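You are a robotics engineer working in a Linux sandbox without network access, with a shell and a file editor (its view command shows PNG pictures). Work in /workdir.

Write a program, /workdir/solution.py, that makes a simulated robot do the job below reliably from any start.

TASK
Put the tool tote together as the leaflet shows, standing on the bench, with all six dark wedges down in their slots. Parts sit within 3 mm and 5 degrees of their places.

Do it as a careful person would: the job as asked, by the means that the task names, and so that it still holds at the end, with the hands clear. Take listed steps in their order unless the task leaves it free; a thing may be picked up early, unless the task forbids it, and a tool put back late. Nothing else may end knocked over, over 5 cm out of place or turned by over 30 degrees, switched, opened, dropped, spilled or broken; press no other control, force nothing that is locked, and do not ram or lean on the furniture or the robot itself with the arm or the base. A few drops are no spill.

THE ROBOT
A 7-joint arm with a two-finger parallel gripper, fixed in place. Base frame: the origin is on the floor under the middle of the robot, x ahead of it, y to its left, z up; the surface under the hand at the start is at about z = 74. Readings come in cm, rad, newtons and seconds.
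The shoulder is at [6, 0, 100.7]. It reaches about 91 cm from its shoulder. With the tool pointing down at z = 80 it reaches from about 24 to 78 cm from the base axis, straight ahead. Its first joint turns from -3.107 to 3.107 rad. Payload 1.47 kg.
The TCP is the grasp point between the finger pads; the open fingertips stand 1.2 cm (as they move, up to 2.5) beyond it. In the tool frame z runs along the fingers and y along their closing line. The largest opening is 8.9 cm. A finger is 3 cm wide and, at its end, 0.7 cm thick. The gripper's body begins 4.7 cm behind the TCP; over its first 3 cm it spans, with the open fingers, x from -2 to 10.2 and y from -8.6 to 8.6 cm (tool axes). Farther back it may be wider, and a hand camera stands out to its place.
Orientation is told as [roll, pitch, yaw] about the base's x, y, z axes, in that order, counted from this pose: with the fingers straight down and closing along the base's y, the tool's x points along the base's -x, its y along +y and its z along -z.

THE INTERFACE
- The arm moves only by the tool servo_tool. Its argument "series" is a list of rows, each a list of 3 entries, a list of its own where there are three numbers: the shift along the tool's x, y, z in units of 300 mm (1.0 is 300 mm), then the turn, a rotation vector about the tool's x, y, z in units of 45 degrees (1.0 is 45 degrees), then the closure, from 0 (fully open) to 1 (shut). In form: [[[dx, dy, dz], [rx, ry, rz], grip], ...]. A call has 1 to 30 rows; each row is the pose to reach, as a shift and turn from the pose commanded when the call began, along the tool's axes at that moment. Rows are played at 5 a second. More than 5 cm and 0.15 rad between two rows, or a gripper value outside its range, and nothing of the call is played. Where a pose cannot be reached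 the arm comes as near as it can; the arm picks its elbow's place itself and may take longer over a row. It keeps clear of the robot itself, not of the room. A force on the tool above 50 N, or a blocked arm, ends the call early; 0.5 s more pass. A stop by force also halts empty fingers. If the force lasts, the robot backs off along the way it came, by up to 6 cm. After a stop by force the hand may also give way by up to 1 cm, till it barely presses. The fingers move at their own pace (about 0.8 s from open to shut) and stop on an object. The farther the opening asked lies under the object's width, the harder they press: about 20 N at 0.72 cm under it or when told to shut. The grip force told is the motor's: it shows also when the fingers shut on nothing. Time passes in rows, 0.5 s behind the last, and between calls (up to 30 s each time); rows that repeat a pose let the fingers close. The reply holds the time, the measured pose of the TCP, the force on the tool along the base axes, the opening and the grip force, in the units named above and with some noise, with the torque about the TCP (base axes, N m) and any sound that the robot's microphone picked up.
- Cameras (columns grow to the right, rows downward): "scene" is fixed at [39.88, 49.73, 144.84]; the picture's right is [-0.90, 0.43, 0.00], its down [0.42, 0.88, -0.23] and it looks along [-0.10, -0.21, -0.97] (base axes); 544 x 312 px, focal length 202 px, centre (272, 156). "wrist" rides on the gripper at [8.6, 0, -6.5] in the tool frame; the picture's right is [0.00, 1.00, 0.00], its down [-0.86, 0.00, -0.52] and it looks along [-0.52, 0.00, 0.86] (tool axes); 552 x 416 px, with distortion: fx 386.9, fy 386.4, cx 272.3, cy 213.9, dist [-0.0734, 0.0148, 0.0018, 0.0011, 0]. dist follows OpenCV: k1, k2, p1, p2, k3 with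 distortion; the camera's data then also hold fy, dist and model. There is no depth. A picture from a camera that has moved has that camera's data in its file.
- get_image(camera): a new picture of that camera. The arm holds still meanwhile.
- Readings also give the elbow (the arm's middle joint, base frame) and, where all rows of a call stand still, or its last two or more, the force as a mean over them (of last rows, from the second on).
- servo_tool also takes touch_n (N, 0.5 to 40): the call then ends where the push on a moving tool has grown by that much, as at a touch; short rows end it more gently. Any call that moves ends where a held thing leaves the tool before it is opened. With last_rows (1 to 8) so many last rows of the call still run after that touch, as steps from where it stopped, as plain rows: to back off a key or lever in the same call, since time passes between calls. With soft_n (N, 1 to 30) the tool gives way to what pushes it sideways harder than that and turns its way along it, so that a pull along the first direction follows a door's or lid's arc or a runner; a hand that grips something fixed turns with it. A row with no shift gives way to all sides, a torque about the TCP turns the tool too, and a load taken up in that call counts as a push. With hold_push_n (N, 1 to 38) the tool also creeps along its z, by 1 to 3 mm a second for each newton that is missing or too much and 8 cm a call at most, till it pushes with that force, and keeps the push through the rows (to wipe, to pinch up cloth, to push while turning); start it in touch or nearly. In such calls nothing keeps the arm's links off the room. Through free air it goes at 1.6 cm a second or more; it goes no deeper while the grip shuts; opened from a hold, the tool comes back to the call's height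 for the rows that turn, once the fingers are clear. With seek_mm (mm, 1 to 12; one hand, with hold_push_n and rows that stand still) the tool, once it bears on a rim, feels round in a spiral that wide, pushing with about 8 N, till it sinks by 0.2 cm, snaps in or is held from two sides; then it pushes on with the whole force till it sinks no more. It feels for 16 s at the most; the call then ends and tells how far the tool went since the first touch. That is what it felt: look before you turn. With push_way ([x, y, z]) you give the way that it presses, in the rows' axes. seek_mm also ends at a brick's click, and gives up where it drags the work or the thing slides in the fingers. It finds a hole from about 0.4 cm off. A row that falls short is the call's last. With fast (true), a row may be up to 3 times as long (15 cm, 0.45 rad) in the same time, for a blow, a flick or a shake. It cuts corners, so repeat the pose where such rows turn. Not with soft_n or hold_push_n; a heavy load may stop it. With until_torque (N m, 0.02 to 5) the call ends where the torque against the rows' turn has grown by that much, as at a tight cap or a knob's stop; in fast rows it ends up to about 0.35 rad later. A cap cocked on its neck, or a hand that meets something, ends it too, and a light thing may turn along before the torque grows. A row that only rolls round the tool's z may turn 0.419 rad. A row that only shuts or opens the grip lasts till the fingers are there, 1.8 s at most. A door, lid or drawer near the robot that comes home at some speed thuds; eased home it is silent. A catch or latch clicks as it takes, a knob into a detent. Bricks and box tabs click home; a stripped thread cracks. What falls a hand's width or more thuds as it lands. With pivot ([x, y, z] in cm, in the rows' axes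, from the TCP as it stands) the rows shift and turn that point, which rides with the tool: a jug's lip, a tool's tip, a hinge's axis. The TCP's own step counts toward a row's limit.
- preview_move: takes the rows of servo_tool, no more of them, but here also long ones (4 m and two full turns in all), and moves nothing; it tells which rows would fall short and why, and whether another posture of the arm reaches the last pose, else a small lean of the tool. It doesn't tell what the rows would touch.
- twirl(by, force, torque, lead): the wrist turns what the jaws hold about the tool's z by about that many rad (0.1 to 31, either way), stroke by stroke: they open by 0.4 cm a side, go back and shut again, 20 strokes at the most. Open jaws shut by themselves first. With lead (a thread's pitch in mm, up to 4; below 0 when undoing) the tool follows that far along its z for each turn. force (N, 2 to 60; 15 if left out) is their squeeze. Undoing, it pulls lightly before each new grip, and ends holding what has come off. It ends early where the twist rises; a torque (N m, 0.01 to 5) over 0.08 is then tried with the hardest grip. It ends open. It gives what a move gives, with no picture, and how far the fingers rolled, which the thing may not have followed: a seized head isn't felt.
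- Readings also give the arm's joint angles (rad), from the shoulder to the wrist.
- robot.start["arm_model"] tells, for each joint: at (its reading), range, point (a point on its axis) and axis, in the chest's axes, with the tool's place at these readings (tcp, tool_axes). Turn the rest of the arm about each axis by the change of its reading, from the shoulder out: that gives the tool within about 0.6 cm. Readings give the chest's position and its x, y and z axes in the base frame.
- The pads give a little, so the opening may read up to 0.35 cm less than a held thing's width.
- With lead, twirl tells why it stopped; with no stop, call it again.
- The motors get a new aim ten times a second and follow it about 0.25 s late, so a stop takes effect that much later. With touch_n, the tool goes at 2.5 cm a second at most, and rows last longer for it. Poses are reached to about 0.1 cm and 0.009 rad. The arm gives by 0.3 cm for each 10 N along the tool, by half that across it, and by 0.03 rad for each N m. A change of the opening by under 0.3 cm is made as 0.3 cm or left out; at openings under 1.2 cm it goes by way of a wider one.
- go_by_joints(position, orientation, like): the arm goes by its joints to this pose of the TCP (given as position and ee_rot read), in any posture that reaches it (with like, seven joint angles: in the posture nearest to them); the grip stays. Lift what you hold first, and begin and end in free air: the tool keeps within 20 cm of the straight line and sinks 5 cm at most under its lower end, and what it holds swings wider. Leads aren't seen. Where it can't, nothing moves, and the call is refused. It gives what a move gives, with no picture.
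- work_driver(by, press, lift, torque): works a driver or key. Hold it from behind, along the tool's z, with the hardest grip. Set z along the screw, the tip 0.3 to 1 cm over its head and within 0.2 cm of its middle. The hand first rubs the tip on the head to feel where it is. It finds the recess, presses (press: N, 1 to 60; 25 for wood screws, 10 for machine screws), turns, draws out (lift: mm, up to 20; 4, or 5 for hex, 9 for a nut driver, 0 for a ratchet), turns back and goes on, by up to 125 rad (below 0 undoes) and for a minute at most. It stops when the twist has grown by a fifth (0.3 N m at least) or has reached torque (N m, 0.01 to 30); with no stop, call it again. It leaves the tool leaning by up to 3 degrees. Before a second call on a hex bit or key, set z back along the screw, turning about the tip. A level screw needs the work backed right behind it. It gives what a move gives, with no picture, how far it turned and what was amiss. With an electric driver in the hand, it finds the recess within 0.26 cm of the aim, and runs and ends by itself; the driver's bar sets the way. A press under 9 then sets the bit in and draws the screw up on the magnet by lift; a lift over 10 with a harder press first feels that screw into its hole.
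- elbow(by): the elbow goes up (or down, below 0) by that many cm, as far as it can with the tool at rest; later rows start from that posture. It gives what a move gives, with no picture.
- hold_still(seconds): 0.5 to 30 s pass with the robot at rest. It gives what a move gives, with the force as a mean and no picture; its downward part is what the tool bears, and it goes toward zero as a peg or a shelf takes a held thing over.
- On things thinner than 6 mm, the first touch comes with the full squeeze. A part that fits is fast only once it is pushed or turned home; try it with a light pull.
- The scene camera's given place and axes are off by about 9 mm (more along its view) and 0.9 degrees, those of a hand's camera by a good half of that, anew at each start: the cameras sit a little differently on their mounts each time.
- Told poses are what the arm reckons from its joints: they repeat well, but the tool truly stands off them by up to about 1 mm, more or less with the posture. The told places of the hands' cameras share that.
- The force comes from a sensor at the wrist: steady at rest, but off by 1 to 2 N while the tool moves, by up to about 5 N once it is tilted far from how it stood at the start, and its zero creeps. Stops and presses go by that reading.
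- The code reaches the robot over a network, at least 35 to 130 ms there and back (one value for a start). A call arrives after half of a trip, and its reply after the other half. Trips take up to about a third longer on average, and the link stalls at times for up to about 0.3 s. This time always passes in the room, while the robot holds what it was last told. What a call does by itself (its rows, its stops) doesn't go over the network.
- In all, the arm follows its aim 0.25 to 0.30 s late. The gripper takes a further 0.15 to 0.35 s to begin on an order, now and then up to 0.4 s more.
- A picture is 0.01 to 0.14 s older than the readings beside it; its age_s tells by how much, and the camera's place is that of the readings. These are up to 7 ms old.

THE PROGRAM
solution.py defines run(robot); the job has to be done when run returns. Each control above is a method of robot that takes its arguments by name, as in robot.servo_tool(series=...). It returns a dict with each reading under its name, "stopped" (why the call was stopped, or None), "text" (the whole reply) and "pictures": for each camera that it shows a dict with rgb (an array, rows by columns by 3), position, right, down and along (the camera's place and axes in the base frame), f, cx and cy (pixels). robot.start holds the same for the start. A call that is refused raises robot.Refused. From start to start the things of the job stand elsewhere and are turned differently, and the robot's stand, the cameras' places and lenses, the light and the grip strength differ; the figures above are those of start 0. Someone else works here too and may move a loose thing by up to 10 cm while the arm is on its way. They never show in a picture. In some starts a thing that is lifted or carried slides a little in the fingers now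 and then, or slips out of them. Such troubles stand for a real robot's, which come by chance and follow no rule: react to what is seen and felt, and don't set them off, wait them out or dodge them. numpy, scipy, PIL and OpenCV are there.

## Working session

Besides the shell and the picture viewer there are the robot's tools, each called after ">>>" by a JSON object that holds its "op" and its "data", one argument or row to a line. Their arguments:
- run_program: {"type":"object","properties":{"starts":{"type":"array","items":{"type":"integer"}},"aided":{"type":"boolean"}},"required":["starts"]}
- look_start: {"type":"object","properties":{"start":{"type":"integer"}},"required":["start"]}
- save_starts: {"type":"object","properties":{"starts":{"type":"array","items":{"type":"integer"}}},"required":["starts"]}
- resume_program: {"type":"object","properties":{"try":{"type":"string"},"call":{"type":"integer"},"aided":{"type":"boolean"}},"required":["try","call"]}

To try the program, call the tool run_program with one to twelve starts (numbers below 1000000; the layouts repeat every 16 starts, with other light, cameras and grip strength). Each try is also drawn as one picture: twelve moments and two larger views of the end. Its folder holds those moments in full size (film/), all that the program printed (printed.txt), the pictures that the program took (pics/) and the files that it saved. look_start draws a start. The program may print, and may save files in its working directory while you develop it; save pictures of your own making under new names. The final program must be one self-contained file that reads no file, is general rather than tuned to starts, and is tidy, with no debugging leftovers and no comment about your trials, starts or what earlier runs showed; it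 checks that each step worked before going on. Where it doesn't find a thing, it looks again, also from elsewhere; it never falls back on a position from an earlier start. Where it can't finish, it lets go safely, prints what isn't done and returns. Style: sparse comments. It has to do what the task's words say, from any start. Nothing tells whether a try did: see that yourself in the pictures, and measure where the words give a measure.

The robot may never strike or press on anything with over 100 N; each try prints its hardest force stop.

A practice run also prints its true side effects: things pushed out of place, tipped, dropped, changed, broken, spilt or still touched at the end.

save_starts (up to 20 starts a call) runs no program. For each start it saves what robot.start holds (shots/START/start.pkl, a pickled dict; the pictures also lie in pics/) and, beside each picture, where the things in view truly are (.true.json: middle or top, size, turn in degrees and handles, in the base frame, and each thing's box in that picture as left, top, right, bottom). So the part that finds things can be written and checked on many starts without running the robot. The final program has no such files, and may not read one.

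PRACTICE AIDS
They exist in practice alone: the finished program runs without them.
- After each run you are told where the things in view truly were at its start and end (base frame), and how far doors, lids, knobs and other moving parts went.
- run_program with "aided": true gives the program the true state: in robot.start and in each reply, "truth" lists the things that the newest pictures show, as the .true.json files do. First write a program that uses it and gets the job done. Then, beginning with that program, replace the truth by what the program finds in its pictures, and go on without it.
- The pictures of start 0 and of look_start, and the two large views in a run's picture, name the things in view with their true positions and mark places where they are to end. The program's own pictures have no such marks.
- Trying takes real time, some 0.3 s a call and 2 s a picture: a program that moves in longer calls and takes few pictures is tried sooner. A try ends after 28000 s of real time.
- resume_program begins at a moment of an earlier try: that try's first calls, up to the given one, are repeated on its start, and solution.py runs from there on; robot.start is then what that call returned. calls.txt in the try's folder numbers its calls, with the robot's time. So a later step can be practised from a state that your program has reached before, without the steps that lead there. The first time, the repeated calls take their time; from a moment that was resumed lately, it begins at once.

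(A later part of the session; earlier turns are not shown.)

```bash
cd /workdir; cat tmp/dev.py
```

```text
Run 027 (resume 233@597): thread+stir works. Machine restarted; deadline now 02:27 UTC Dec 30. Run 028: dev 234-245
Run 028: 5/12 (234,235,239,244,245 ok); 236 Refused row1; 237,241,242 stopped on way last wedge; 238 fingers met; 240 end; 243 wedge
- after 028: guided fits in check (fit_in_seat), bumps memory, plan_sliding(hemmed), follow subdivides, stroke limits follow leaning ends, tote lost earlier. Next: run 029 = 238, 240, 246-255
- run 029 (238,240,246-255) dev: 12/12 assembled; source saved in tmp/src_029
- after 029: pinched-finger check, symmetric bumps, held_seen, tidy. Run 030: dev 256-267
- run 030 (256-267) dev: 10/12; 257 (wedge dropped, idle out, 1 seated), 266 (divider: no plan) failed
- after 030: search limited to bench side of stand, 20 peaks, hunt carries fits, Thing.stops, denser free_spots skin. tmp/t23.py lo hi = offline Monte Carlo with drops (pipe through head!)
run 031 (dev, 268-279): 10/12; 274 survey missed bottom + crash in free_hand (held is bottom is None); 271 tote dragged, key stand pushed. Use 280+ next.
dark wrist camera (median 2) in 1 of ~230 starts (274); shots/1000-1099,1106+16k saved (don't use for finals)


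# ======== dev wrapper
import pickle, os, time, traceback
RESUME = None
STOP_AFTER = None
MAX_TROUBLE = 2
#DEVCONF
class _R:
    def __init__(s, robot): s.robot, s.start, s.n, s.Refused = robot, robot.start, 0, robot.Refused
    def __getattr__(s, name):
        f = getattr(s.robot, name)
        def g(**k):
            s.n += 1
            o = f(**k)
            if name != 'get_image' and (o['stopped'] or 'out of reach' in o['text'] or 'sound' in o['text'].lower()):
                _log('  !', name, o['stopped'], [l for l in o['text'].split('\n') if 'reach' in l or 'ound' in l])
            return o
        return g
_LOG = []
_S = {'job': None, 'pic': 0, 'r': None}
def _log(*a):
    with open('log.txt', 'a') as f: f.write('%4d %s\n' % (_S['r'].n, ' '.join(str(x) for x in a).replace('np.float64', '')))
def _r(v, n=2): return np.round(v, n).tolist()
SH = {s.name: s for s in (BOTTOM, END, SIDE, DIVIDER, HANDLE, WEDGE, STAND, LEAFLET)}
class _P(pickle.Pickler):
    def persistent_id(s, o): return o.name if isinstance(o, Shape) else 'robot' if isinstance(o, _R) else None
class _U(pickle.Unpickler):
    def persistent_load(s, i): return _S['r'] if i == 'robot' else SH[i]
    def find_class(s, m, n): return globals()[n] if n in ('Job', 'Arm', 'Thing', 'Seat', 'Camera', 'View', 'Plan', 'Chart') else super().find_class(m, n)
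def _state(o): return {k: v for k, v in o.__dict__.items()}
def _save(name):
    j = _S['job']; d = _state(j); a = _state(j.arm); a['reply'] = {k: v for k, v in a['reply'].items() if k != 'pictures'}
    a['camera'] = _state(a['camera']); d['arm'] = a; d['skyline'] = None
    objs = j.things + [s for st in j.steps for s in st]
    class P(_P):
        def persistent_id(s, o):
            if isinstance(o, (Thing, Seat)): return 'obj%d' % objs.index(o)
            return _P.persistent_id(s, o)
    P(open(name, 'wb')).dump((d, [_state(o) for o in objs]))
def _load(name, n_things=16):
    objs = {}
    class U(_U):
        def persistent_load(s, i):
            if i.startswith('obj'): return objs.setdefault(int(i[3:]), object.__new__(Thing))
            return _U.persistent_load(s, i)
    d, states = U(open(name, 'rb')).load()
    for k, st in enumerate(states):
        o = objs.setdefault(k, object.__new__(Thing)); o.__dict__.update(st)
        if 'gates' in st: o.__class__ = Seat
    j = object.__new__(Job); a = object.__new__(Arm); a.__dict__.update(d['arm']); c = Camera(); c.__dict__.update(a.camera); a.camera = c
    j.__dict__.update(d); j.arm = a
    if not hasattr(j, 'square'):
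        j.set_outline(np.c_[j.outline[:, :2], j.outline[:, 0] * 0 + 74], j.facing(j.bottom.T)[:, 0])
    j.skyline = j.relief(j.things, 7)
    if not hasattr(j, 'bumps'): j.bumps = []
    if not hasattr(j, 'taken_hold'): j.taken_hold = j.hold
    for s, new in zip(sum(j.steps, []), sum(leaflet_steps(), [])):
        for k in 'short', 'rise', 'stance', 'misses': setattr(s, k, getattr(new, k))
    return j
def _overlay(j, v):
    im = cv2.resize(v.image[..., ::-1].astype(np.uint8), None, fx=2, fy=2, interpolation=cv2.INTER_CUBIC)
    for t in j.things:
        for p in (v.project(carry(t.T, t.shape.edges[v.visible(t, j.things)]))[0] * 2 + .5).round().astype(int):
            im[p[1]:p[1] + 2, p[0]:p[0] + 2] = (0, 0, 255) if t.lost else (255, 0, 255) if t is j.held else (255, 255, 0) if t in j.tote() else (0, 255, 0)
    return im
def _wrap(cls, name, before=None, after=None):
    old = getattr(cls, name)
    def f(self, *a, **k):
        if before: before(self, *a, **k)
        o = old(self, *a, **k)
        if after: after(self, o, *a, **k)
        return o
    setattr(cls, name, f)
def _after_look(j, v, **k):
    n = _S['r'].n
    cv2.imwrite('L%04d.jpg' % n, _overlay(j, v), [1, 85]); _save('K%04d.pkl' % n)
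    msg = ''
    if j.held:
        f = Fit([j.held], [v], j.things, IN_HAND / 100, v.tool, (2, 2)); h = j.hold @ _S.get('hold0', np.eye(4))
        msg = 'held %.2f/%d d%s r%s' % (f.score, f.count, _r(h[:3, 3]), _r(rotvec(h), 3))
        s = _S.get('seat')
        if s:
            left = j.depth_left(s, j.held.T); w = j.place_of(s, left); leads = [-14 * s.way + 0.8 * Z] if s.shape is HANDLE else s.leads
            msg += ' left %.2f miss %s rot %s' % (left, _r((carry(j.held.T, leads) - carry(w, leads)) @ j.bottom.T[:3, :3] * 10, 1), _r(rotvec(j.held.T @ inv(w)) @ j.bottom.T[:3, :3], 3))
    s = j.steps[4][0]
    for t in j.loose(HANDLE):
        if t is not j.held and len(j.tote()) > 10 and j.engaged(s, t.T): msg += ' bar left %.2f' % j.depth_left(s, t.T)
    f = Fit(j.tote(), [v], j.things, IN_PLAY / 100, None, (2, 2))
    _log('look', msg, 'tote %.2f/%d' % (f.score, f.count), _r(j.bottom.T[:3, 3]), [_r(rotvec(t.T @ inv(j.bottom.T @ t.seat.T)) @ j.bottom.T[:3, 1], 3) for t in j.tote() if t.shape is END and len(j.tote()) > 10] or '', [t.shape.name for t in j.things if t.lost] or '')
def _before_next(j):
    seats = j.open_seats()
    _S['seat'] = None; _save('S%04d.pkl' % _S['r'].n)
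    done = sum(bool(s.thing) for st in j.steps for s in st)
    _log('== next', seats[0].shape.name, 'done', done, 'clock', j.arm.reply.get('clock'), 'cpu', round(time.process_time()))
    if STOP_AFTER is not None and done >= STOP_AFTER: raise SystemExit
def _before_take(j, p):
    _S['hold0'] = p.G
    _log('take', p.thing.shape.name, _r(p.thing.middle, 1), 'G', _r(p.G[:3, 3]), 'tilt', _r(tilts(p.thing.T @ p.twin @ p.grip)), 'w', p.width, 'goal', _r(p.goal if np.ndim(p.goal) == 0 else p.goal[:3, 3], 1))
_wrap(Lookout, 'look', None, _after_look)
_wrap(Job, 'do_next', _before_next)
def _before_free(j):
    if _S.get('troubles', 0) > MAX_TROUBLE: raise SystemExit
_wrap(Job, 'free_hand', _before_free)
_wrap(Job, 'take', _before_take, lambda j, o, p: _log('  opening', j.arm.opening))
_wrap(Job, 'insert', lambda j, s, u: _S.update(seat=s))
_wrap(Job, 'align', lambda j, s, g: _log('align', g, s.misses))
_wrap(Job, 'creep', lambda j, *a: _S.update(n0=_S['r'].n, F=[]), lambda j, o, *a: _log('  creep', o, 'steps', _S['r'].n - _S['n0'] - 1, 'of', _r(a[1]), 'F', [_r(-f @ a[0], 1) for f, g in _S['F']]))
_wrap(Arm, 'follow', None, lambda a, o, *x, **k: _S.setdefault('F', []).append((a.felt, np.array(a.reply['ft_force']))))
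_wrap(Job, 'check', None, lambda j, o, s, t, *a: _log('check', bool(s.thing), t.lost, _r((inv(j.bottom.T @ s.T) @ t.T)[:3, 3]), _r(rotvec(inv(j.bottom.T @ s.T) @ t.T), 3)))
_wrap(Job, 'push', lambda j, s, b: _log('push', _r(j.depth_left(s, b.T))))
_wrap(Job, 'withdraw', lambda j, *a: _log('withdraw'))
_wrap(Lookout, 'candidates', None, lambda j, o, *a: _log('  cand', [(_r(f.score), int(f.count), _r(carry(f.T, a[0].middle), 1), _r(f.T[2, :3], 1)) for f in sorted(o, key=lambda f: -f.score)[:3]], 'cpu', round(time.process_time())))
_wrap(Job, 'find_tote_from_above', None, lambda j, o: _log('from above', not j.bottom.lost, _r(j.bottom.T[:3, 3])))
_wrap(Job, 'drag', lambda j, t: _log('drag', t.shape.name, _r(t.middle, 1)))
_wrap(Job, 'pass_ledge', lambda j, s: _log('pass_ledge'))
_wrap(Bench, 'low_way', None, lambda j, o, *a: _S.update(low=o))
_wrap(Bench, 'route', lambda j, *a: _S.update(low='-'), lambda j, o, *a: j.held and _log('  route', 'short' if _S['low'] == '-' else 'NONE' if _S['low'] is None else 'low' if (o[0] + o[1])[0] is _S['low'][0] else 'OLD', len(o[0]), len(o[1]), 'top', _r(max(carry(T @ j.hold, j.held.shape.hull)[:, 2].min() for T in o[0] + o[1]) - j.level, 1)))
_wrap(Job, 'press', lambda j, *a: _log('press'))
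_wrap(Job, 'set_down', lambda j, *a: _log('set_down'))
_wrap(Job, 'feed', lambda j, s, l: _log('feed', _r(l)))
_wrap(Arm, 'force', None, lambda a, o: _S.get('seat') and _S['seat'].shape is HANDLE and _log('  force', _r(o @ _S['job'].bottom.T[:3, :3]), _r(np.array(a.reply['wrist_torque']) @ _S['job'].bottom.T[:3, :3])))
_wrap(Job, 'advance', lambda j, s, l: _log('advance', _r(l)))
_wrap(Job, 'inspect', lambda j: _log('inspect'), lambda j, o: _log('  inspected', len(j.tote())))
_wrap(Lookout, 'find_again', lambda j, t, g: _log('find', t.shape.name, _r(t.middle, 1)), lambda j, o, t, g: _log('  found', _r(t.middle, 1), 'up', _r(t.T[2, :3])))
_wrap(Lookout, 'survey', None, lambda j, o: _log('survey', len(j.things), 'level', _r(j.level), 'cam', _r(j.arm.camera.offset[:3, 3])))
_oi = Trouble.__init__
Trouble.__init__ = lambda s, m: (_log('TROUBLE', m), _oi(s, m), _S.update(troubles=_S.get('troubles', 0) + (3 if 'not to be seen' in m else 1)))[1]
_run = run
def run(robot):
    r = _S['r'] = _R(robot)
    try:
        if RESUME:
            r.n = int(RESUME[-8:-4]); j = _S['job'] = _load(RESUME); j.assemble(); j.stand_clear()
        else:
            _wrap(Job, '__init__', None, lambda j, o, rb: _S.update(job=j)); _run(r)
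    except SystemExit: pass
    except Exception: _log(traceback.format_exc()); print(traceback.format_exc()[-400:])
    j = _S['job']; print('seated', sum(bool(s.thing) for st in j.steps for s in st), 'cpu', round(time.process_time()))
_wrap(Job, 'thread', lambda j, s, l: (_log('thread'), _S.update(F=[])), lambda j, o, s, l: _log('  threaded', _r(j.depth_left(s, j.held.T)), [_r(f @ j.bottom.T[:3, :3], 1) for f, g in _S['F'][-3:]], [_r(f @ j.way_out(s), 1) for f, g in _S['F']]))
_wrap(Job, 'stir', lambda j, *a: _log('  stir'))
_lw = lengthwise
def lengthwise(thing, fit, views, others):
    o = _lw(thing, fit, views, others); d = (inv(fit.T) @ o.T)[0, 3]
    if abs(d) > 0.3: _log('  lengthwise', _r(d), _r(fit.score), _r(o.score))
    return o
```

```bash
cd /workdir; cat src/10_geom.py
```

```text
"""Assembles the tool tote: ends, four wedges, sides, dividers, handle bar, two wedges.

Lengths are in cm and angles in rad. A pose is a 4x4 matrix in the base frame.
"""
import collections
import contextlib
import functools
import itertools

import cv2
import numpy as np
from scipy.sparse import coo_matrix, csgraph
from scipy.spatial import ConvexHull
from scipy.spatial.transform import Rotation

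# ---------------------------------------------------------------- geometry

X, Y, Z = np.eye(3)


def pose(R=np.eye(3), t=(0, 0, 0)):
    T = np.eye(4)
    T[:3, :3], T[:3, 3] = R, t
    return T


def shift(*t):
    return pose(t=t if len(t) == 3 else t[0])


def spin(w):
    return pose(cv2.Rodrigues(np.array(w, float))[0])


def spin_about(point, w):
    return shift(point) @ spin(w) @ shift(-np.asarray(point))


def inv(T):
    return pose(T[:3, :3].T, -T[:3, :3].T @ T[:3, 3])


def rigid(T):
    """The pose freed of rounding errors."""
    u, _, v = np.linalg.svd(T[:3, :3])
    return pose(u @ v, T[:3, 3])


def carry(T, points):
    return np.asarray(points) @ T[:3, :3].T + T[:3, 3]


def rotvec(T):
    return Rotation.from_matrix(T[:3, :3]).as_rotvec()


def norm(v):
    return np.linalg.norm(v, axis=-1)


def unit(v):
    return v / np.maximum(norm(v), 1e-9)[..., None]


def wrap(angle):
    return (angle + np.pi) % (2 * np.pi) - np.pi


def heading(v):
    return np.arctan2(v[1], v[0])


def blend(A, B, k):
    D = inv(A) @ B
    return A @ shift(D[:3, 3] * k) @ spin(rotvec(D) * k)


def line(A, B, step=1.0, turn=0.1):
    """Poses from A (left out) to B."""
    D = inv(A) @ B
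    n = int(max(norm(D[:3, 3]) / step, norm(rotvec(D)) / turn, 1) + 0.999)
    return [blend(A, B, k / n) for k in range(1, n + 1)]


def box(x0, x1, y0, y1, z0, z1, z1_far=None):
    z2 = z1 if z1_far is None else z1_far
    return np.array([[x0, y0, z0], [x1, y0, z0], [x1, y1, z0], [x0, y1, z0],
                     [x0, y0, z1], [x1, y0, z1], [x1, y1, z2], [x0, y1, z2]], float)


def mirrored(blocks, axis):
    return blocks + [b * (1 - 2 * axis) for b in blocks]


def planes(blocks):
    a, b, c = (blocks[:, i] for i in ([0, 4, 0, 1, 2, 3], [1, 5, 1, 2, 3, 0], [2, 6, 5, 6, 7, 4]))
    normals = unit(np.cross(b - a, c - a))
    normals *= np.sign(((a - blocks.mean(1)[:, None]) * normals).sum(2))[..., None]
    return normals, (normals * a).sum(2)


def hidden(normals, offsets, points, eye):
    """Which points have one of these convex blocks between themselves and the eye."""
    flat = normals.reshape(-1, 3).T
    rate = ((eye - points) @ flat).reshape(len(points), -1, 6)
    rate[np.abs(rate) < 1e-9] = 1e-9
    t = (offsets - (points @ flat).reshape(rate.shape)) / rate
    return (np.where(rate < 0, t, 0).max(2).clip(0) < np.where(rate > 0, t, 1).min(2).clip(None, 1)).any(1)


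def skin_of(blocks, spacing):
    points = []
    for b in blocks:
        counts = [int(norm(b[i] - b[0]) / spacing) + 2 for i in (1, 3, 4)]
        u, v, w = (g.reshape(-1, 1) for g in np.meshgrid(*(np.linspace(0, 1, n) for n in counts)))
        low, high = ((b[k] * (1 - u) + b[k + 1] * u) * (1 - v) + (b[k + 3] * (1 - u) + b[k + 2] * u) * v
                     for k in (0, 4))
        points.append((low * (1 - w) + high * w)[(np.c_[u, v, w] % 1 == 0).any(1)])
    points = np.concatenate(points)
    return points[np.unique((points * 4).round(), axis=0, return_index=True)[1]]


def underside(points, cell=1.0):
    """The lowest of these points over each cell of the ground."""
    points = points[np.argsort(points[:, 2])]
    return points[np.unique((points[:, :2] / cell).round(), axis=0, return_index=True)[1]]


class Solid:
    """A body made of convex blocks."""

    def __init__(self, blocks):
        self.blocks = np.array(blocks)
        self.normals, self.offsets = planes(self.blocks)
        self.skin = self.blocks.reshape(-1, 3)
        self.hull = self.skin[ConvexHull(self.skin).vertices]
        self.low, self.high = self.skin.min(0), self.skin.max(0)
        self.middle, self.radius = (self.low + self.high) / 2, norm(self.high - self.low) / 2

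    def distance(self, points):
        heights = (points @ self.normals.reshape(-1, 3).T).reshape(*points.shape[:-1], *self.offsets.shape)
        return (heights - self.offsets).max(-1).min(-1)

    def inside(self, points):
        return self.distance(points) < 1e-6

    def apart(self, A, B):
        """How far its points move between two poses, at most."""
        return norm(carry(A, self.hull) - carry(B, self.hull)).max()

    def gap(self, other, T, most=4.0):
        """How far it is to another solid that stands at T in this one's frame."""
        if norm(carry(T, other.middle) - self.middle) > self.radius + other.radius + most:
            return most
        for solid, points in ((self, carry(T, other.skin)), (other, carry(inv(T), self.skin))):
            points = points[((points > solid.low - most) & (points < solid.high + most)).all(1)]
            if len(points) and most > 0:
                most = min(most, solid.distance(points).min())
        return most


class Shape(Solid):
    """A kind of thing, with points along its edges and over its skin.

    twins are the half turns that leave it the same, rests the ways it can lie on a bench.
    """

    def __init__(self, name, tone, blocks, twins=(), rests=(), spacing=0.12):
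        super().__init__(blocks)
        self.name, self.tone = name, tone
        self.twins = [np.eye(4)] + [spin_about(self.middle, np.pi * axis) for axis in twins]
        self.rests = [self.set_down(spin(w)) for w in [(0, 0, 0), *rests]]
        self.trace_edges(spacing)
        self.skin = skin_of(self.blocks, 1.2 if self.radius > 20 else 0.8)

    def set_down(self, T):
        x, y, _ = carry(T, self.middle)
        return shift(-x, -y, -carry(T, self.hull)[:, 2].min()) @ T

    def trace_edges(self, spacing):
        angles = (np.arange(24) + 0.37) * np.pi / 12
        pairs = [(i, (i + 1) % 4) for i in range(4)]
        pairs += [(i + 4, j + 4) for i, j in pairs] + [(i, i + 4) for i in range(4)]
        rows = []
        for block, (i, j) in itertools.product(self.blocks, pairs):
            length = norm(block[j] - block[i])
            if length < 0.2:
                continue
            n = max(1, int(length / spacing))
            along = (block[j] - block[i]) / length
            points = block[i] + np.outer((np.arange(n) + 0.5) / n * length, along)
            u = unit(np.cross(along, [0.3, 0.5, 0.8]))
            ring = np.outer(np.cos(angles), u) + np.outer(np.sin(angles), np.cross(along, u))
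            for point, solid in zip(points, self.inside(points[:, None] + 0.01 * ring)):
                if solid.sum() not in (0, 12, 24):
                    rows.append([*point, *along, *unit(ring[~solid].mean(0)), np.cos(solid.mean() * np.pi)])
        rows = np.array(rows)
        keys = np.c_[rows[:, :3] * 1.3 / spacing, np.abs(rows[:, 3:6]) * 5].round()
        rows = rows[np.sort(np.unique(keys, axis=0, return_index=True)[1])]
        self.edges, self.along, self.outward, self.sharpness = rows[:, :3], rows[:, 3:6], rows[:, 6:9], rows[:, 9]
        self.range = 11 / ((np.arange(len(rows)) * 0.618) % 1 + 0.01)  # from afar fewer points will do


def slotted_tip(x0, y, half, z0, z1):
    near, far, slot = 11.445, 12.725, 0.64
    return [box(x0, near, y - half, y + half, z0, z1), box(far, 14, y - half, y + half, z0, z1),
            box(near, far, y - half, y - slot, z0, z1), box(near, far, y + slot, y + half, z0, z1)]


def end_blocks():
    def roof(y):
        return 16.4 - (y - 2.6) * 7.2 / 4.3

    return [box(-1.7, 1.7, -6.9, 6.9, 0, 1.2), box(-0.7, 0.7, -6.9, 6.9, 1.2, 2.56),
            box(-0.7, 0.7, -1.26, 1.26, 2.56, 4.04), box(-0.7, 0.7, -2.6, 2.6, 4.04, 13.36),
            box(-0.7, 0.7, -2.6, 2.6, 15.04, 16.4), box(-0.7, -0.65, -1.24, 1.24, 13.36, 15.04),
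            *mirrored([box(-0.7, 0.7, 1.24, 2.6, 13.36, 15.04), box(-0.7, 0.7, 3.94, 4.96, 2.56, 4.04),
                       box(-0.7, 0.7, 2.6, 4.96, 4.04, 16.4, roof(4.96)),
                       box(-0.7, 0.2, 4.96, 6.24, 2.56, roof(4.96), roof(6.24)),
                       box(-0.7, 0.7, 6.24, 6.9, 2.56, roof(6.24), 9.2)], Y)]


def wedge_blocks():
    tip = np.r_[box(-0.4, 0.4, -0.4, 0.4, 0, 1)[:4], box(-0.585, 0.585, -0.585, 0.585, 0, 0.6)[4:]]
    return [box(-0.6, 0.6, -1.2, 1.2, 2.2, 4.2), box(-0.585, 0.585, -0.585, 0.585, 0.6, 2.2), tip]


def stand_blocks():
    cuts = [-16.2] + [(i - 2.5) * 5.6 + d for i in range(6) for d in (-0.67, 0.67)] + [16.2]
    return mirrored([box(-16.2, 16.2, 0.67, 1.8, 0, 2.8)], Y) + [
        box(a, b, -0.67, 0.67, 0, 2.8) for a, b in zip(cuts[::2], cuts[1::2])]


QUARTER = np.pi / 2
BOTTOM = Shape('bottom', 'beech', [box(-10, 10, -4.95, 4.95, 2.6, 4)] + mirrored(
    [box(5.2, 8, -4.95, 4.95, 0, 2.6)] + mirrored(slotted_tip(10, 2.6, 1.3, 2.6, 4), Y), X), [Z])
END = Shape('end', 'cherry', end_blocks(), [], [X * QUARTER, -X * QUARTER, Y * 1.637, Y * -1.637])
SIDE = Shape('side', 'cherry', [box(-10.45, 10.45, -0.6, 0.2, 0, 5.4), box(-2.76, 2.76, 0.2, 0.6, 0, 5.4)]
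             + mirrored([box(4.04, 10.45, 0.2, 0.6, 0, 5.4)], X), [Y], [X * QUARTER, -X * QUARTER, Y * QUARTER])
DIVIDER = Shape('divider', 'pine', [box(-5.35, 5.35, -0.6, 0.6, 0, 4)], [X, Y, Z], [X * QUARTER, Y * QUARTER])
HANDLE = Shape('handle bar', 'pine', mirrored(slotted_tip(0, 0, 1.2, 0, 1.6), X), [X, Y, Z],
               [X * QUARTER, Y * QUARTER])
WEDGE = Shape('wedge', 'walnut', wedge_blocks(), [Z], [Y * QUARTER, X * QUARTER, X * 1.222, X * np.pi], 0.08)
STAND = Shape('key stand', 'deal', stand_blocks(), [Z], spacing=0.2)
LEAFLET = Shape('leaflet', 'paper', [np.r_[box(-21, 21, -9.75, 9.65, 0, 1)[:4], box(-21, 21, 5.4, 5.6, 0, 26.3)[4:]]],
                spacing=0.4)


class Thing:
    seat, lost, sought = None, False, False
    stops = ()  # the spots where it has been set down

    def __init__(self, shape, T):
        self.shape, self.T = shape, T

    @property
    def middle(self):
        return carry(self.T, self.shape.middle)

    @property
    def corners(self):
        return carry(self.T, self.shape.hull)

    @property
    def skin(self):
        return carry(self.T, self.shape.skin)
```

```bash
cd /workdir; cat src/20_vision.py
```

```text
# ---------------------------------------------------------------- vision

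CAMERA = pose(Rotation.from_matrix([[0, -0.8558, -0.5172], [1, 0, 0], [0, -0.5172, 0.8558]]).as_matrix(),
              (8.63, 0, -6.41))
# Mean and spread of log(R/G), log(G/B) and log(G), counted from the bench's colour.
TONES = {
    'bench': [((0, 0, 0), (.02, .022, .2)), ((.02, .03, -.55), (.025, .035, .3))],
    'grey': [((-.035, -.12, -.2), (.04, .05, .8))],
    'paper': [((-.045, -.1, .33), (.025, .035, .15))],
    'beech': [((.14, .165, .09), (.02, .027, .16)), ((.17, .21, -.55), (.045, .06, .35))],
    'cherry': [((.28, .22, -.2), (.035, .04, .22)), ((.35, .31, -.7), (.06, .08, .45))],
    'pine': [((.02, .063, .27), (.02, .02, .14)), ((.075, .145, -.35), (.035, .05, .27)),
             ((.14, .19, -.45), (.04, .04, .2))],
    'walnut': [((.2, .06, -.87), (.03, .03, .18)), ((.22, .14, -1.2), (.06, .07, .33))],
    'deal': [((.07, .175, .2), (.025, .027, .14)), ((.16, .32, -.55), (.05, .09, .35))],
}
WIDE = (20, 16, 12, 9, 7, 5, 4, 3, 2, 2)
NEAR = (6, 6, 5, 4, 3, 2, 2)
# How far things may be from where they are thought to be: three shifts and three turns.
ON_BENCH = np.array([3, 3, 0.02, 0.0005, 0.0005, 0.5])
ANYHOW = np.array([0.3, 0.3, 0.3, 0.05, 0.05, 0.05])


def tip_reach(opening):
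    return np.interp(opening, [0, 1.2, 2.7, 4.5, 6.7, 8.9], [2.45, 2.42, 2.36, 2.2, 1.8, 1.2])


def finger_blocks(opening, margin=0.0):
    y, tip, m = opening / 2, tip_reach(opening), margin
    return np.array(mirrored([box(-1.5 - m, 1.5 + m, y - m / 3, y + 0.75 + m, tip - 1.9, tip + m),
                              box(-1.5 - m, 1.5 + m, y - m / 3, y + 1.35 + m, -4.7, tip - 1.8 + m)], Y))


def sample(image, uv):
    flat = np.asarray(uv, np.float32).reshape(-1, 2)
    pad = -len(flat) % 512
    grid = np.r_[flat, np.zeros((pad, 2), np.float32)].reshape(-1, 512, 2)
    out = cv2.remap(image, grid, None, cv2.INTER_LINEAR, borderMode=cv2.BORDER_REPLICATE)
    return out.reshape(-1, *image.shape[2:])[:len(flat)].reshape(*uv.shape[:-1], *image.shape[2:])


def tone_shares(colour, burnt):
    """How well each pixel suits each tone. Where a channel is burnt out, its colour is only a lower bound."""
    like = dict.fromkeys(TONES, 0)
    for tone, modes in TONES.items():
        for mean, spread in modes:
            off = (colour - np.float32(mean)) / np.float32(spread)
            off[burnt & (off < 0)] = 0
            like[tone] += (1 + np.einsum('ijk,ijk->ij', off, off) / 4) ** -4 / np.float32(np.prod(spread) ** 0.5)
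    ground = like['bench'] + like['grey']
    rivals = 0.15 * (sum(like.values()) - ground)
    return {tone: l / (l + 0.01 + rivals + (ground - l if tone in ('bench', 'grey') else ground - 0.15 * l))
            for tone, l in like.items()}


class Camera:
    """What is learnt about a camera: how it sits on its mount and how it shows the bench."""

    def __init__(self):
        self.offset, self.bench = np.eye(4), None


class View:
    def __init__(self, picture, camera, opening=None):
        self.camera, self.opening = camera, opening
        axes = np.c_[picture['right'], picture['down'], picture['along']]
        self.told = pose(Rotation.from_matrix(axes).as_matrix(), picture['position'])
        self.tool = self.told @ inv(CAMERA)
        self.focal = np.array([picture['f'], picture.get('fy', picture['f'])])
        self.centre = np.array([picture['cx'], picture['cy']]) - 0.5
        self.dist = picture.get('dist', np.zeros(5))
        rgb = np.asarray(picture['rgb'], np.float32)
        self.size = np.array(rgb.shape[1::-1])
        self.image = cv2.GaussianBlur(rgb, (0, 0), 0.6)
        log = np.log(cv2.GaussianBlur(rgb, (0, 0), 1.0) + 4)
        self.colour = np.dstack([log[..., 0] - log[..., 1], log[..., 1] - log[..., 2], log[..., 1]])
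        self.shares = None

    @property
    def T(self):
        return self.told @ self.camera.offset

    def tone(self, name):
        if self.shares is None:
            colour = self.colour - self.camera.bench
            plain = (np.abs(colour) < [0.025, 0.03, 0.7]).all(2)
            if plain.mean() > 0.1:
                colour[..., 2] -= np.clip(np.percentile(colour[plain, 2], 60), -0.3, 0.3)
            self.shares = tone_shares(colour, self.image[..., [0, 1, 1]] > 250)
            self.shares['paper'] = cv2.morphologyEx(  # the drawings on it count as paper
                self.shares['paper'], cv2.MORPH_CLOSE, cv2.getStructuringElement(cv2.MORPH_CROSS, (91, 91)))
        return self.shares[name]

    def project(self, points):
        c = carry(inv(self.T), points)
        depth = np.maximum(c[..., 2], 1)
        x, y = c[..., 0] / depth, c[..., 1] / depth
        k1, k2, p1, p2, k3 = self.dist
        r2 = np.minimum(x * x + y * y, 2)
        gain = 1 + r2 * (k1 + r2 * (k2 + r2 * k3))
        uv = np.stack([x * gain + 2 * p1 * x * y + p2 * (r2 + 2 * x * x),
                       y * gain + p1 * (r2 + 2 * y * y) + 2 * p2 * x * y], -1) * self.focal + self.centre
        return uv, (c[..., 2] > 3) & (uv > 4).all(-1) & (uv < self.size - 5).all(-1)

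    def outline(self, blocks):
        mask = np.zeros(self.size[::-1], np.uint8)
        for block in blocks:
            if carry(inv(self.T), block)[:, 2].max() > 3:
                cv2.fillConvexPoly(mask, cv2.convexHull(self.project(block)[0].round().astype(np.int32)), 1)
        return mask

    def fingers(self):
        return [] if self.opening is None else carry(self.tool, finger_blocks(self.opening, 0.15))

    def visible(self, thing, others):
        """Indices of the edge points that this picture can show."""
        shape, T, eye = thing.shape, thing.T, self.T[:3, 3]
        index = np.nonzero(norm(carry(T, shape.edges) - eye) < shape.range)[0]
        index = index[self.project(carry(T, shape.edges[index]))[1]]
        lifted = shape.edges + 0.05 * shape.outward
        if len(index):
            index = index[~hidden(shape.normals, shape.offsets, lifted[index], carry(inv(T), eye))]
        if len(index) and self.opening is not None:
            index = index[~hidden(*planes(self.fingers()), carry(T, lifted[index]), eye)]
        ray = carry(T, shape.middle) - eye
        for other in others:
            k = np.clip((other.middle - eye) @ ray / (ray @ ray), 0, 1)
            near = norm(eye + k * ray - other.middle) < other.shape.radius + k * shape.radius + 1
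            if len(index) and near and other is not thing:
                back = inv(other.T)
                index = index[~hidden(other.shape.normals, other.shape.offsets,
                                      carry(back @ T, lifted[index]), carry(back, eye))]
        return index

    def match(self, shape, T, index, span):
        """Seeks each edge point across its edge: offset (px), weight, slope (px per cm), support, rim."""
        points, along, outward = carry(T, shape.edges[index]), *(
            v[index] @ T[:3, :3].T for v in (shape.along, shape.outward))
        rays = points - self.T[:3, 3]
        across = unit(np.cross(rays, along))
        across *= np.where((across * outward).sum(1) < 0, -1, 1)[:, None]
        rim = np.abs((unit(np.cross(across, along)) * outward).sum(1)) < shape.sharpness[index]
        uv, framed = self.project(points)
        tangent = unit(self.project(points + 0.02 * along)[0] - uv)
        normal = tangent[:, ::-1] * [1, -1]
        gain = ((self.project(points + 0.02 * across)[0] - uv) * normal).sum(1) / 0.02
        normal *= np.sign(gain)[:, None]
        steps = np.arange(-span - 2.5, span + 2.6, 0.5)
        spots = uv[:, None] + normal[:, None] * steps[:, None]
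        profile = sum(sample(self.image, spots + k * tangent[:, None]) for k in (-1.5, 0, 1.5)) / 3
        slope = norm(profile[:, 5:-3] - profile[:, 3:-5]) / np.sqrt(profile[:, 4:-4].mean(2) / 120 + 0.1)
        tone = sample(self.tone(shape.tone), spots)
        inner, outer, steps = tone[:, :-8], tone[:, 8:], steps[4:-4]
        fitting = np.where(rim[:, None], (0.15 + 0.85 * inner) * (1 - 0.6 * outer),
                           0.15 + 0.85 * np.minimum(inner, outer))
        if span > 6:  # from afar only the outline can be told from other edges
            fitting = rim[:, None] * np.clip(1.6 * inner, 0, 1) * np.clip(1 - 1.6 * outer, 0, 1)
        merit = slope / (slope + 15) * fitting * np.exp(-0.5 * (steps / (0.6 * span)) ** 2)
        merit = merit[:, 1:-1] * ((slope[:, 1:-1] > slope[:, :-2]) & (slope[:, 1:-1] >= slope[:, 2:]))
        i, j = np.arange(len(index)), merit.argmax(1) + 1
        a, b, c = slope[i, j - 1], slope[i, j], slope[i, j + 1]
        found = framed & (merit.max(1) > 0)
        offset = np.where(found, steps[j] + 0.25 * (a - c) / np.minimum(a - 2 * b + c, -1e-6), span)
        weight = found * np.clip(b / 20, 0, 1) ** 2 * np.clip(fitting[i, j] * 2.5, 0, 1)
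        tolerance = np.maximum(0.9, 0.037 * np.abs(gain))
        support = found * np.clip((b - 3) / 7, 0, 1) * np.exp(-0.5 * (offset / tolerance) ** 2)
        support *= np.clip(0.2 + 2 * inner[i, j], 0, 1)
        shaded = outward[:, 2] < -0.4  # lower edges merge with the shadow
        weight *= np.where(shaded, 0.3, 1) / (1 + (offset / ((0.7 if span > 6 else 0.3) * span)) ** 2) ** 2
        return offset, weight, across * np.abs(gain)[:, None], support, rim & ~shaded


class Fit:
    """Draws the edges of things that move as one onto those in some pictures.

    spread holds what is known beforehand: three shifts and three turns, about the axes of the pose `about`.
    """

    def __init__(self, things, views, others, spread=ON_BENCH, about=None, spans=(6, 5, 4, 3, 2, 2), move=np.eye(4)):
        about = shift(things[0].T[:3, 3]) if about is None else about
        others = [other for other in others if other not in things]
        back, stiffness = inv(about), np.diag(np.asarray(spread, float) ** -2)
        for step, span in enumerate(spans):
            if step in (0, len(spans) - 2):
                group = [Thing(thing.shape, move @ thing.T) for thing in things]
                seen = [(view, thing, view.visible(moved, others + group))
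                        for view in views for thing, moved in zip(things, group)]
            so_far = back @ move @ about
            H, g = stiffness.copy(), -stiffness @ np.r_[so_far[:3, 3], rotvec(so_far)]
            support, rims = [np.zeros(0)], [np.zeros(0, bool)]
            for view, thing, index in seen:
                if len(index) > 3:
                    offset, weight, slope, good, rim = view.match(thing.shape, move @ thing.T, index, span)
                    slope = slope @ about[:3, :3]
                    J = np.c_[slope, np.cross(carry(back @ move @ thing.T, thing.shape.edges[index]), slope)]
                    H += J.T @ (J * weight[:, None])
                    g += J.T @ (weight * offset)
                    support.append(good)
                    rims.append(rim)
            change = np.linalg.solve(H, g)
            move = rigid(about @ shift(change[:3]) @ spin(change[3:]) @ back @ move)
        support, rims = np.concatenate(support), np.concatenate(rims)
        self.move, self.T = move, rigid(move @ things[0].T)
        self.count, self.total = rims.sum(), support.sum()
        self.score = support[rims].sum() / (self.count + 3)
        self.merit = self.total * self.score


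def lengthwise(thing, fit, views, others):
    """Long edges fit anywhere along a bar or a side: this moves the fit to where the few edges across do as well."""
    shape, others = thing.shape, [other for other in others if other is not thing]
    steps, inertia = (75, 10) if shape is HANDLE else (140, 2)

    def evidence(offset):
        moved, total = Thing(shape, fit.T @ shift(offset * X)), -min(inertia, 12 * abs(offset))
        for view in views:
            index = view.visible(moved, others)
            if len(index):
                *_, support, rim = view.match(shape, moved.T, index, 2)
                across = np.abs(shape.along[index, 0]) < 0.5
                total += (support[across] - 0.3).sum() + 0.3 * (support[rim & ~across] - 0.45).sum()
        return total

    if fit.count < 20 or (evidence(0) > 40 * len(views) if shape is HANDLE else fit.score > 0.8):
        return fit
    offset = max(np.arange(-steps, steps + 1) * 0.06, key=evidence)
    moved = Thing(shape, fit.T @ shift(offset * X))
    return Fit([moved], views, others, ANYHOW / 10, spans=(3, 2, 2)) if offset else fit


def bench_colour(colours):
    """The commonest warm colour among these."""
    colours = colours[(colours[:, 0] > -0.05) & (colours[:, 1] > 0.02)]
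    colours = colours[::max(1, len(colours) // 1500)] / [0.015, 0.02, 0.25]
    near = norm(colours[:, None] - colours) < 1.5
    return np.float32(np.median(colours[near[near.sum(1).argmax()]], 0) * [0.015, 0.02, 0.25])


def calibrate(camera, things, views, spans):
    """Fits the camera's offset together with the things' places. Returns how far the bench's height moved."""
    rise = 0.0
    for span in spans:
        n = 7 + 3 * len(things)
        H, g = np.diag(np.r_[[4.0] * 3, [1e4] * 3, 4.0, np.ones(n - 7)]), np.zeros(n)
        for view, (k, thing) in itertools.product(views, enumerate(things)):
            index = view.visible(thing, things)
            if len(index) < 10:
                continue
            offset, weight, slope, _, _ = view.match(thing.shape, thing.T, index, span)
            points = carry(thing.T, thing.shape.edges[index])
            local = slope @ view.T[:3, :3]
            J = np.zeros((len(index), n))
            J[:, :7] = np.c_[-local, -np.cross(carry(inv(view.T), points), local), slope[:, 2]]
            J[:, 7 + 3 * k:10 + 3 * k] = np.c_[slope[:, :2], np.cross(points - thing.T[:3, 3], slope)[:, 2]]
            H += J.T @ (J * weight[:, None])
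            g += J.T @ (weight * offset)
        change = np.linalg.solve(H, g)
        camera.offset = camera.offset @ shift(change[:3]) @ spin(change[3:6])
        for thing, (x, y, turn) in zip(things, change[7:].reshape(-1, 3)):
            thing.T = shift(x, y, change[6]) @ spin_about(thing.T[:3, 3], turn * Z) @ thing.T
        rise += change[6]
    return rise


def floor_grid(low, high, cell):
    return np.stack(np.meshgrid(*(np.arange(a, b, cell) for a, b in zip(low, high))), -1)


def at_height(grid, z):
    return np.concatenate([grid, np.full((*grid.shape[:-1], 1), z)], -1)


def same_both_ways(shape, T):
    return any(abs(rotvec(T @ twin @ inv(T))[2]) > 3 for twin in shape.twins)


def template_peaks(shape, rest, evidence, grid, allowed, count):
    """Allowed places on the grid where slices of the resting shape agree with evidence(height)."""
    cell = grid[0, 1, 0] - grid[0, 0, 0]
    hull = carry(rest, shape.hull)
    top, reach = hull[:, 2].max(), norm(hull[:, :2]).max()
    half = int((reach + 1.5) / cell) + 1
    patch = floor_grid([-half * cell] * 2, [(half + 0.5) * cell] * 2, cell / 2)[:4 * half + 1, :4 * half + 1]
    layers = []
    for z in [top - 0.1, 0.55 * top, 0.2 * top][:3 if top > 2 else 1]:
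        solid = shape.inside(carry(inv(rest), at_height(patch, z))).astype(np.float32)
        ring = cv2.dilate(solid, np.ones((2 * int(2 / cell) + 1,) * 2)) - cv2.dilate(solid, np.ones((3, 3)))
        kernel = solid / solid.sum() - (0.3 if layers else 0.7) * ring / ring.sum()
        layers.append((kernel * (0.5 if layers else 1), evidence(z)))
    halves = same_both_ways(shape, rest) or top > 5
    turns = np.arange(0, np.pi if halves else 2 * np.pi, min(0.26, 1.0 / reach))
    best, best_turn = np.full(grid.shape[:2], -9, np.float32), np.zeros(grid.shape[:2])
    for turn in turns:
        warp = cv2.getRotationMatrix2D((2 * half, 2 * half), -np.degrees(turn), 1)
        score = 0
        for kernel, layer in layers:
            turned = cv2.blur(cv2.warpAffine(kernel, warp, kernel.shape), (3, 3))[::2, ::2] * 4
            score = score + cv2.filter2D(layer, -1, turned, borderType=cv2.BORDER_CONSTANT)
        best_turn[score > best] = turn
        best = np.maximum(best, score)
    best *= allowed * 2 / (len(layers) + 1)
    peaks = []
    for _ in range(count):
        cell_index = np.unravel_index(best.argmax(), best.shape)
        peaks.append((best[cell_index], shift(*grid[cell_index], 0) @ spin(best_turn[cell_index] * Z) @ rest))
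        best[norm(grid - grid[cell_index]) < max(1.5, 0.4 * reach)] = -9
    return peaks


def evidence_for(shape, views, others, grid, level):
    """How far the pictures agree that the shape's colour is at some height over the grid."""
    maps = []
    for view in views:
        free = 1 - view.outline(view.fingers()).astype(np.float32)
        for other in others:
            covered = cv2.dilate(view.outline(carry(other.T, other.shape.blocks)), np.ones((5, 5)))
            free *= 1 - covered * (1 if other.shape is LEAFLET else np.minimum(1, 3 * view.tone(other.shape.tone)))
        maps.append(np.dstack([free * view.tone(shape.tone), free]))

    def evidence(z):
        total = np.zeros((*grid.shape[:2], 2))
        for view, both in zip(views, maps):
            uv, framed = view.project(at_height(grid, level + z))
            total = total + sample(both, uv) * framed[..., None]
        return (total[..., 0] / (total[..., 1] + 0.4)).astype(np.float32)

    return evidence


def turned_round(shape, T):
    return spin_about(carry(T, shape.middle), np.pi * Z) @ T


def best_facing(shape, fit, views, others):
    """Some things look much the same both ways round: takes the way that shows more of their edges."""
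    if same_both_ways(shape, fit.T):
        return fit
    spans = (3, 2, 2) if fit.score > 0.7 else WIDE
    other_way = Fit([Thing(shape, turned_round(shape, fit.T))], views, others, spans=spans)
    return max(fit, other_way, key=lambda f: f.total)


def overlap(shape, T, other):
    return other.shape.inside(carry(inv(other.T) @ T, shape.skin)).mean()


def tumbled_poses(shape, views, others, spot, radius, count=5):
    """Poses at any height and any way up in which the shape fills a space that has its colour in the pictures."""
    cell, reach, dice = 0.25 if shape is WEDGE else 0.4, radius + shape.radius, np.random.default_rng(0)
    grid = floor_grid(spot[:2] - reach, spot[:2] + reach, cell)
    evidence = evidence_for(shape, views, others, grid, spot[2])
    space = np.pad(np.array([evidence((k + 0.5) * cell).T for k in range(int(22 / cell))]).transpose(1, 2, 0) ** 3, 1)
    origin = np.r_[grid[0, 0] - cell, spot[2] - cell / 2]
    cells = np.argwhere(space > 0.1)
    for other in others:
        near = cells[norm(origin + cells * cell - other.middle) < other.shape.radius]
        space[tuple(near[other.shape.inside(carry(inv(other.T), origin + near * cell))].T)] = 0
    cells = np.argwhere(space >= 0.5 * space.max())
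    points = 0.95 * (dice.permutation(shape.skin)[:60] - shape.middle)

    def filled(middles, turns):
        index = ((middles[:, None] + points @ turns.transpose(0, 2, 1) - origin) / cell).round().astype(int)
        return space[tuple(np.clip(index, 0, np.array(space.shape) - 1).T)].mean(0)

    middles, turns = origin + dice.choice(cells, 20000) * cell, Rotation.random(20000, dice).as_matrix()
    scores = filled(middles, turns)
    for step in np.geomspace(1.2, 0.1, 80):
        keep = np.argsort(-scores)[:400]
        middles, turns, scores = middles[keep], turns[keep], scores[keep]
        sways = dice.normal(0, step, (400, 3)) / np.maximum(1, norm(np.cross(points[:, None], np.eye(3))).max(0))
        moved = middles + dice.normal(0, step / 2, (400, 3)), turns @ Rotation.from_rotvec(sways).as_matrix()
        better = filled(*moved) > scores
        middles[better], turns[better] = moved[0][better], moved[1][better]
        scores = filled(middles, turns)
    found = []
    for k in np.argsort(-scores):
        T = pose(turns[k], middles[k]) @ shift(-shape.middle)
        if len(found) < count and all(shape.apart(T @ twin, other) > 1 for other in found for twin in shape.twins):
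            found.append(T)
    return found


def search(shape, views, others, spot, radius, rests):
    """Fits of the shape where it may rest within radius of a spot and at its height, best first."""
    reach = radius + shape.radius + 2
    grid = floor_grid(spot[:2] - reach, spot[:2] + reach, 0.3 if shape is WEDGE else 0.4)
    evidence = functools.lru_cache(None)(evidence_for(shape, views, others, grid, spot[2]))
    allowed, fits = norm(grid - spot[:2]) < radius, []
    for stand in (other.T[:2] for other in others if other.shape is STAND):  # the bench ends just before it
        allowed &= (grid - stand[:, 3]) @ stand[:, 1] * np.sign(stand[:, 1] @ stand[:, 3]) > -10
    count = 20 if len(rests) == 1 else 3 if radius < 30 else 8
    peaks = [peak for rest in rests for peak in template_peaks(shape, rest, evidence, grid, allowed, count)]
    for merit, T in sorted(peaks, key=lambda peak: -peak[0]):
        if merit > 0.12:
            fit = Fit([Thing(shape, shift(spot[2] * Z) @ T)], views, others, spans=WIDE)
            fit = best_facing(shape, fit, views, others)
            if fit.count > 20 and all(overlap(shape, fit.T, other) < 0.1 for other in others):
                fits.append(fit)
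                if fit.score > 0.8 and len(rests) == 1:
                    break
    return sorted(fits, key=lambda f: -f.score)


def leaflet_pose(views, frame):
    """The leaflet's pose behind the frame, where its face covers the paper in the pictures best, or None."""
    x, up = np.array(list(itertools.product((0, 3, 8, 14, 18, 20.3, 21.7, 24), (-3, -0.7, 0.7, 3, 7, 12, 18)))).T
    points = np.concatenate(mirrored([np.c_[x, -9.75 + 0.5 * up, np.maximum(0, 0.866 * up)]], X))
    inside = np.tile((x < 21) & (up > 0), 2)
    T, size = frame @ shift(28, 0, 0) @ spin(-QUARTER * Z), np.array([24, 14, 0.5])
    for counts in (25, 17, 11), (7, 7, 7), (7, 7, 7):
        steps = itertools.product(*(np.linspace(-most, most, n) for most, n in zip(size, counts)))
        poses = np.array([T @ shift(u, v, 0) @ spin(turn * Z) for u, v, turn in steps])
        paper = seen = 0
        for view in views:
            uv, framed = view.project(points @ poses[:, :3, :3].transpose(0, 2, 1) + poses[:, None, :3, 3])
            framed = framed * (1 - sample(view.outline(view.fingers()), uv))
            paper, seen = paper + framed * sample(view.tone('paper'), uv), seen + framed
        share = (paper + 0.1) / (seen + 0.3)
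        scores = share[:, inside].mean(1) - share[:, ~inside].mean(1)
        T, size = poses[scores.argmax()], 3 * size / (np.array(counts) - 1)
    return Fit([Thing(LEAFLET, T)], views, [], spans=WIDE).T if scores.max() > 0.35 else None
```

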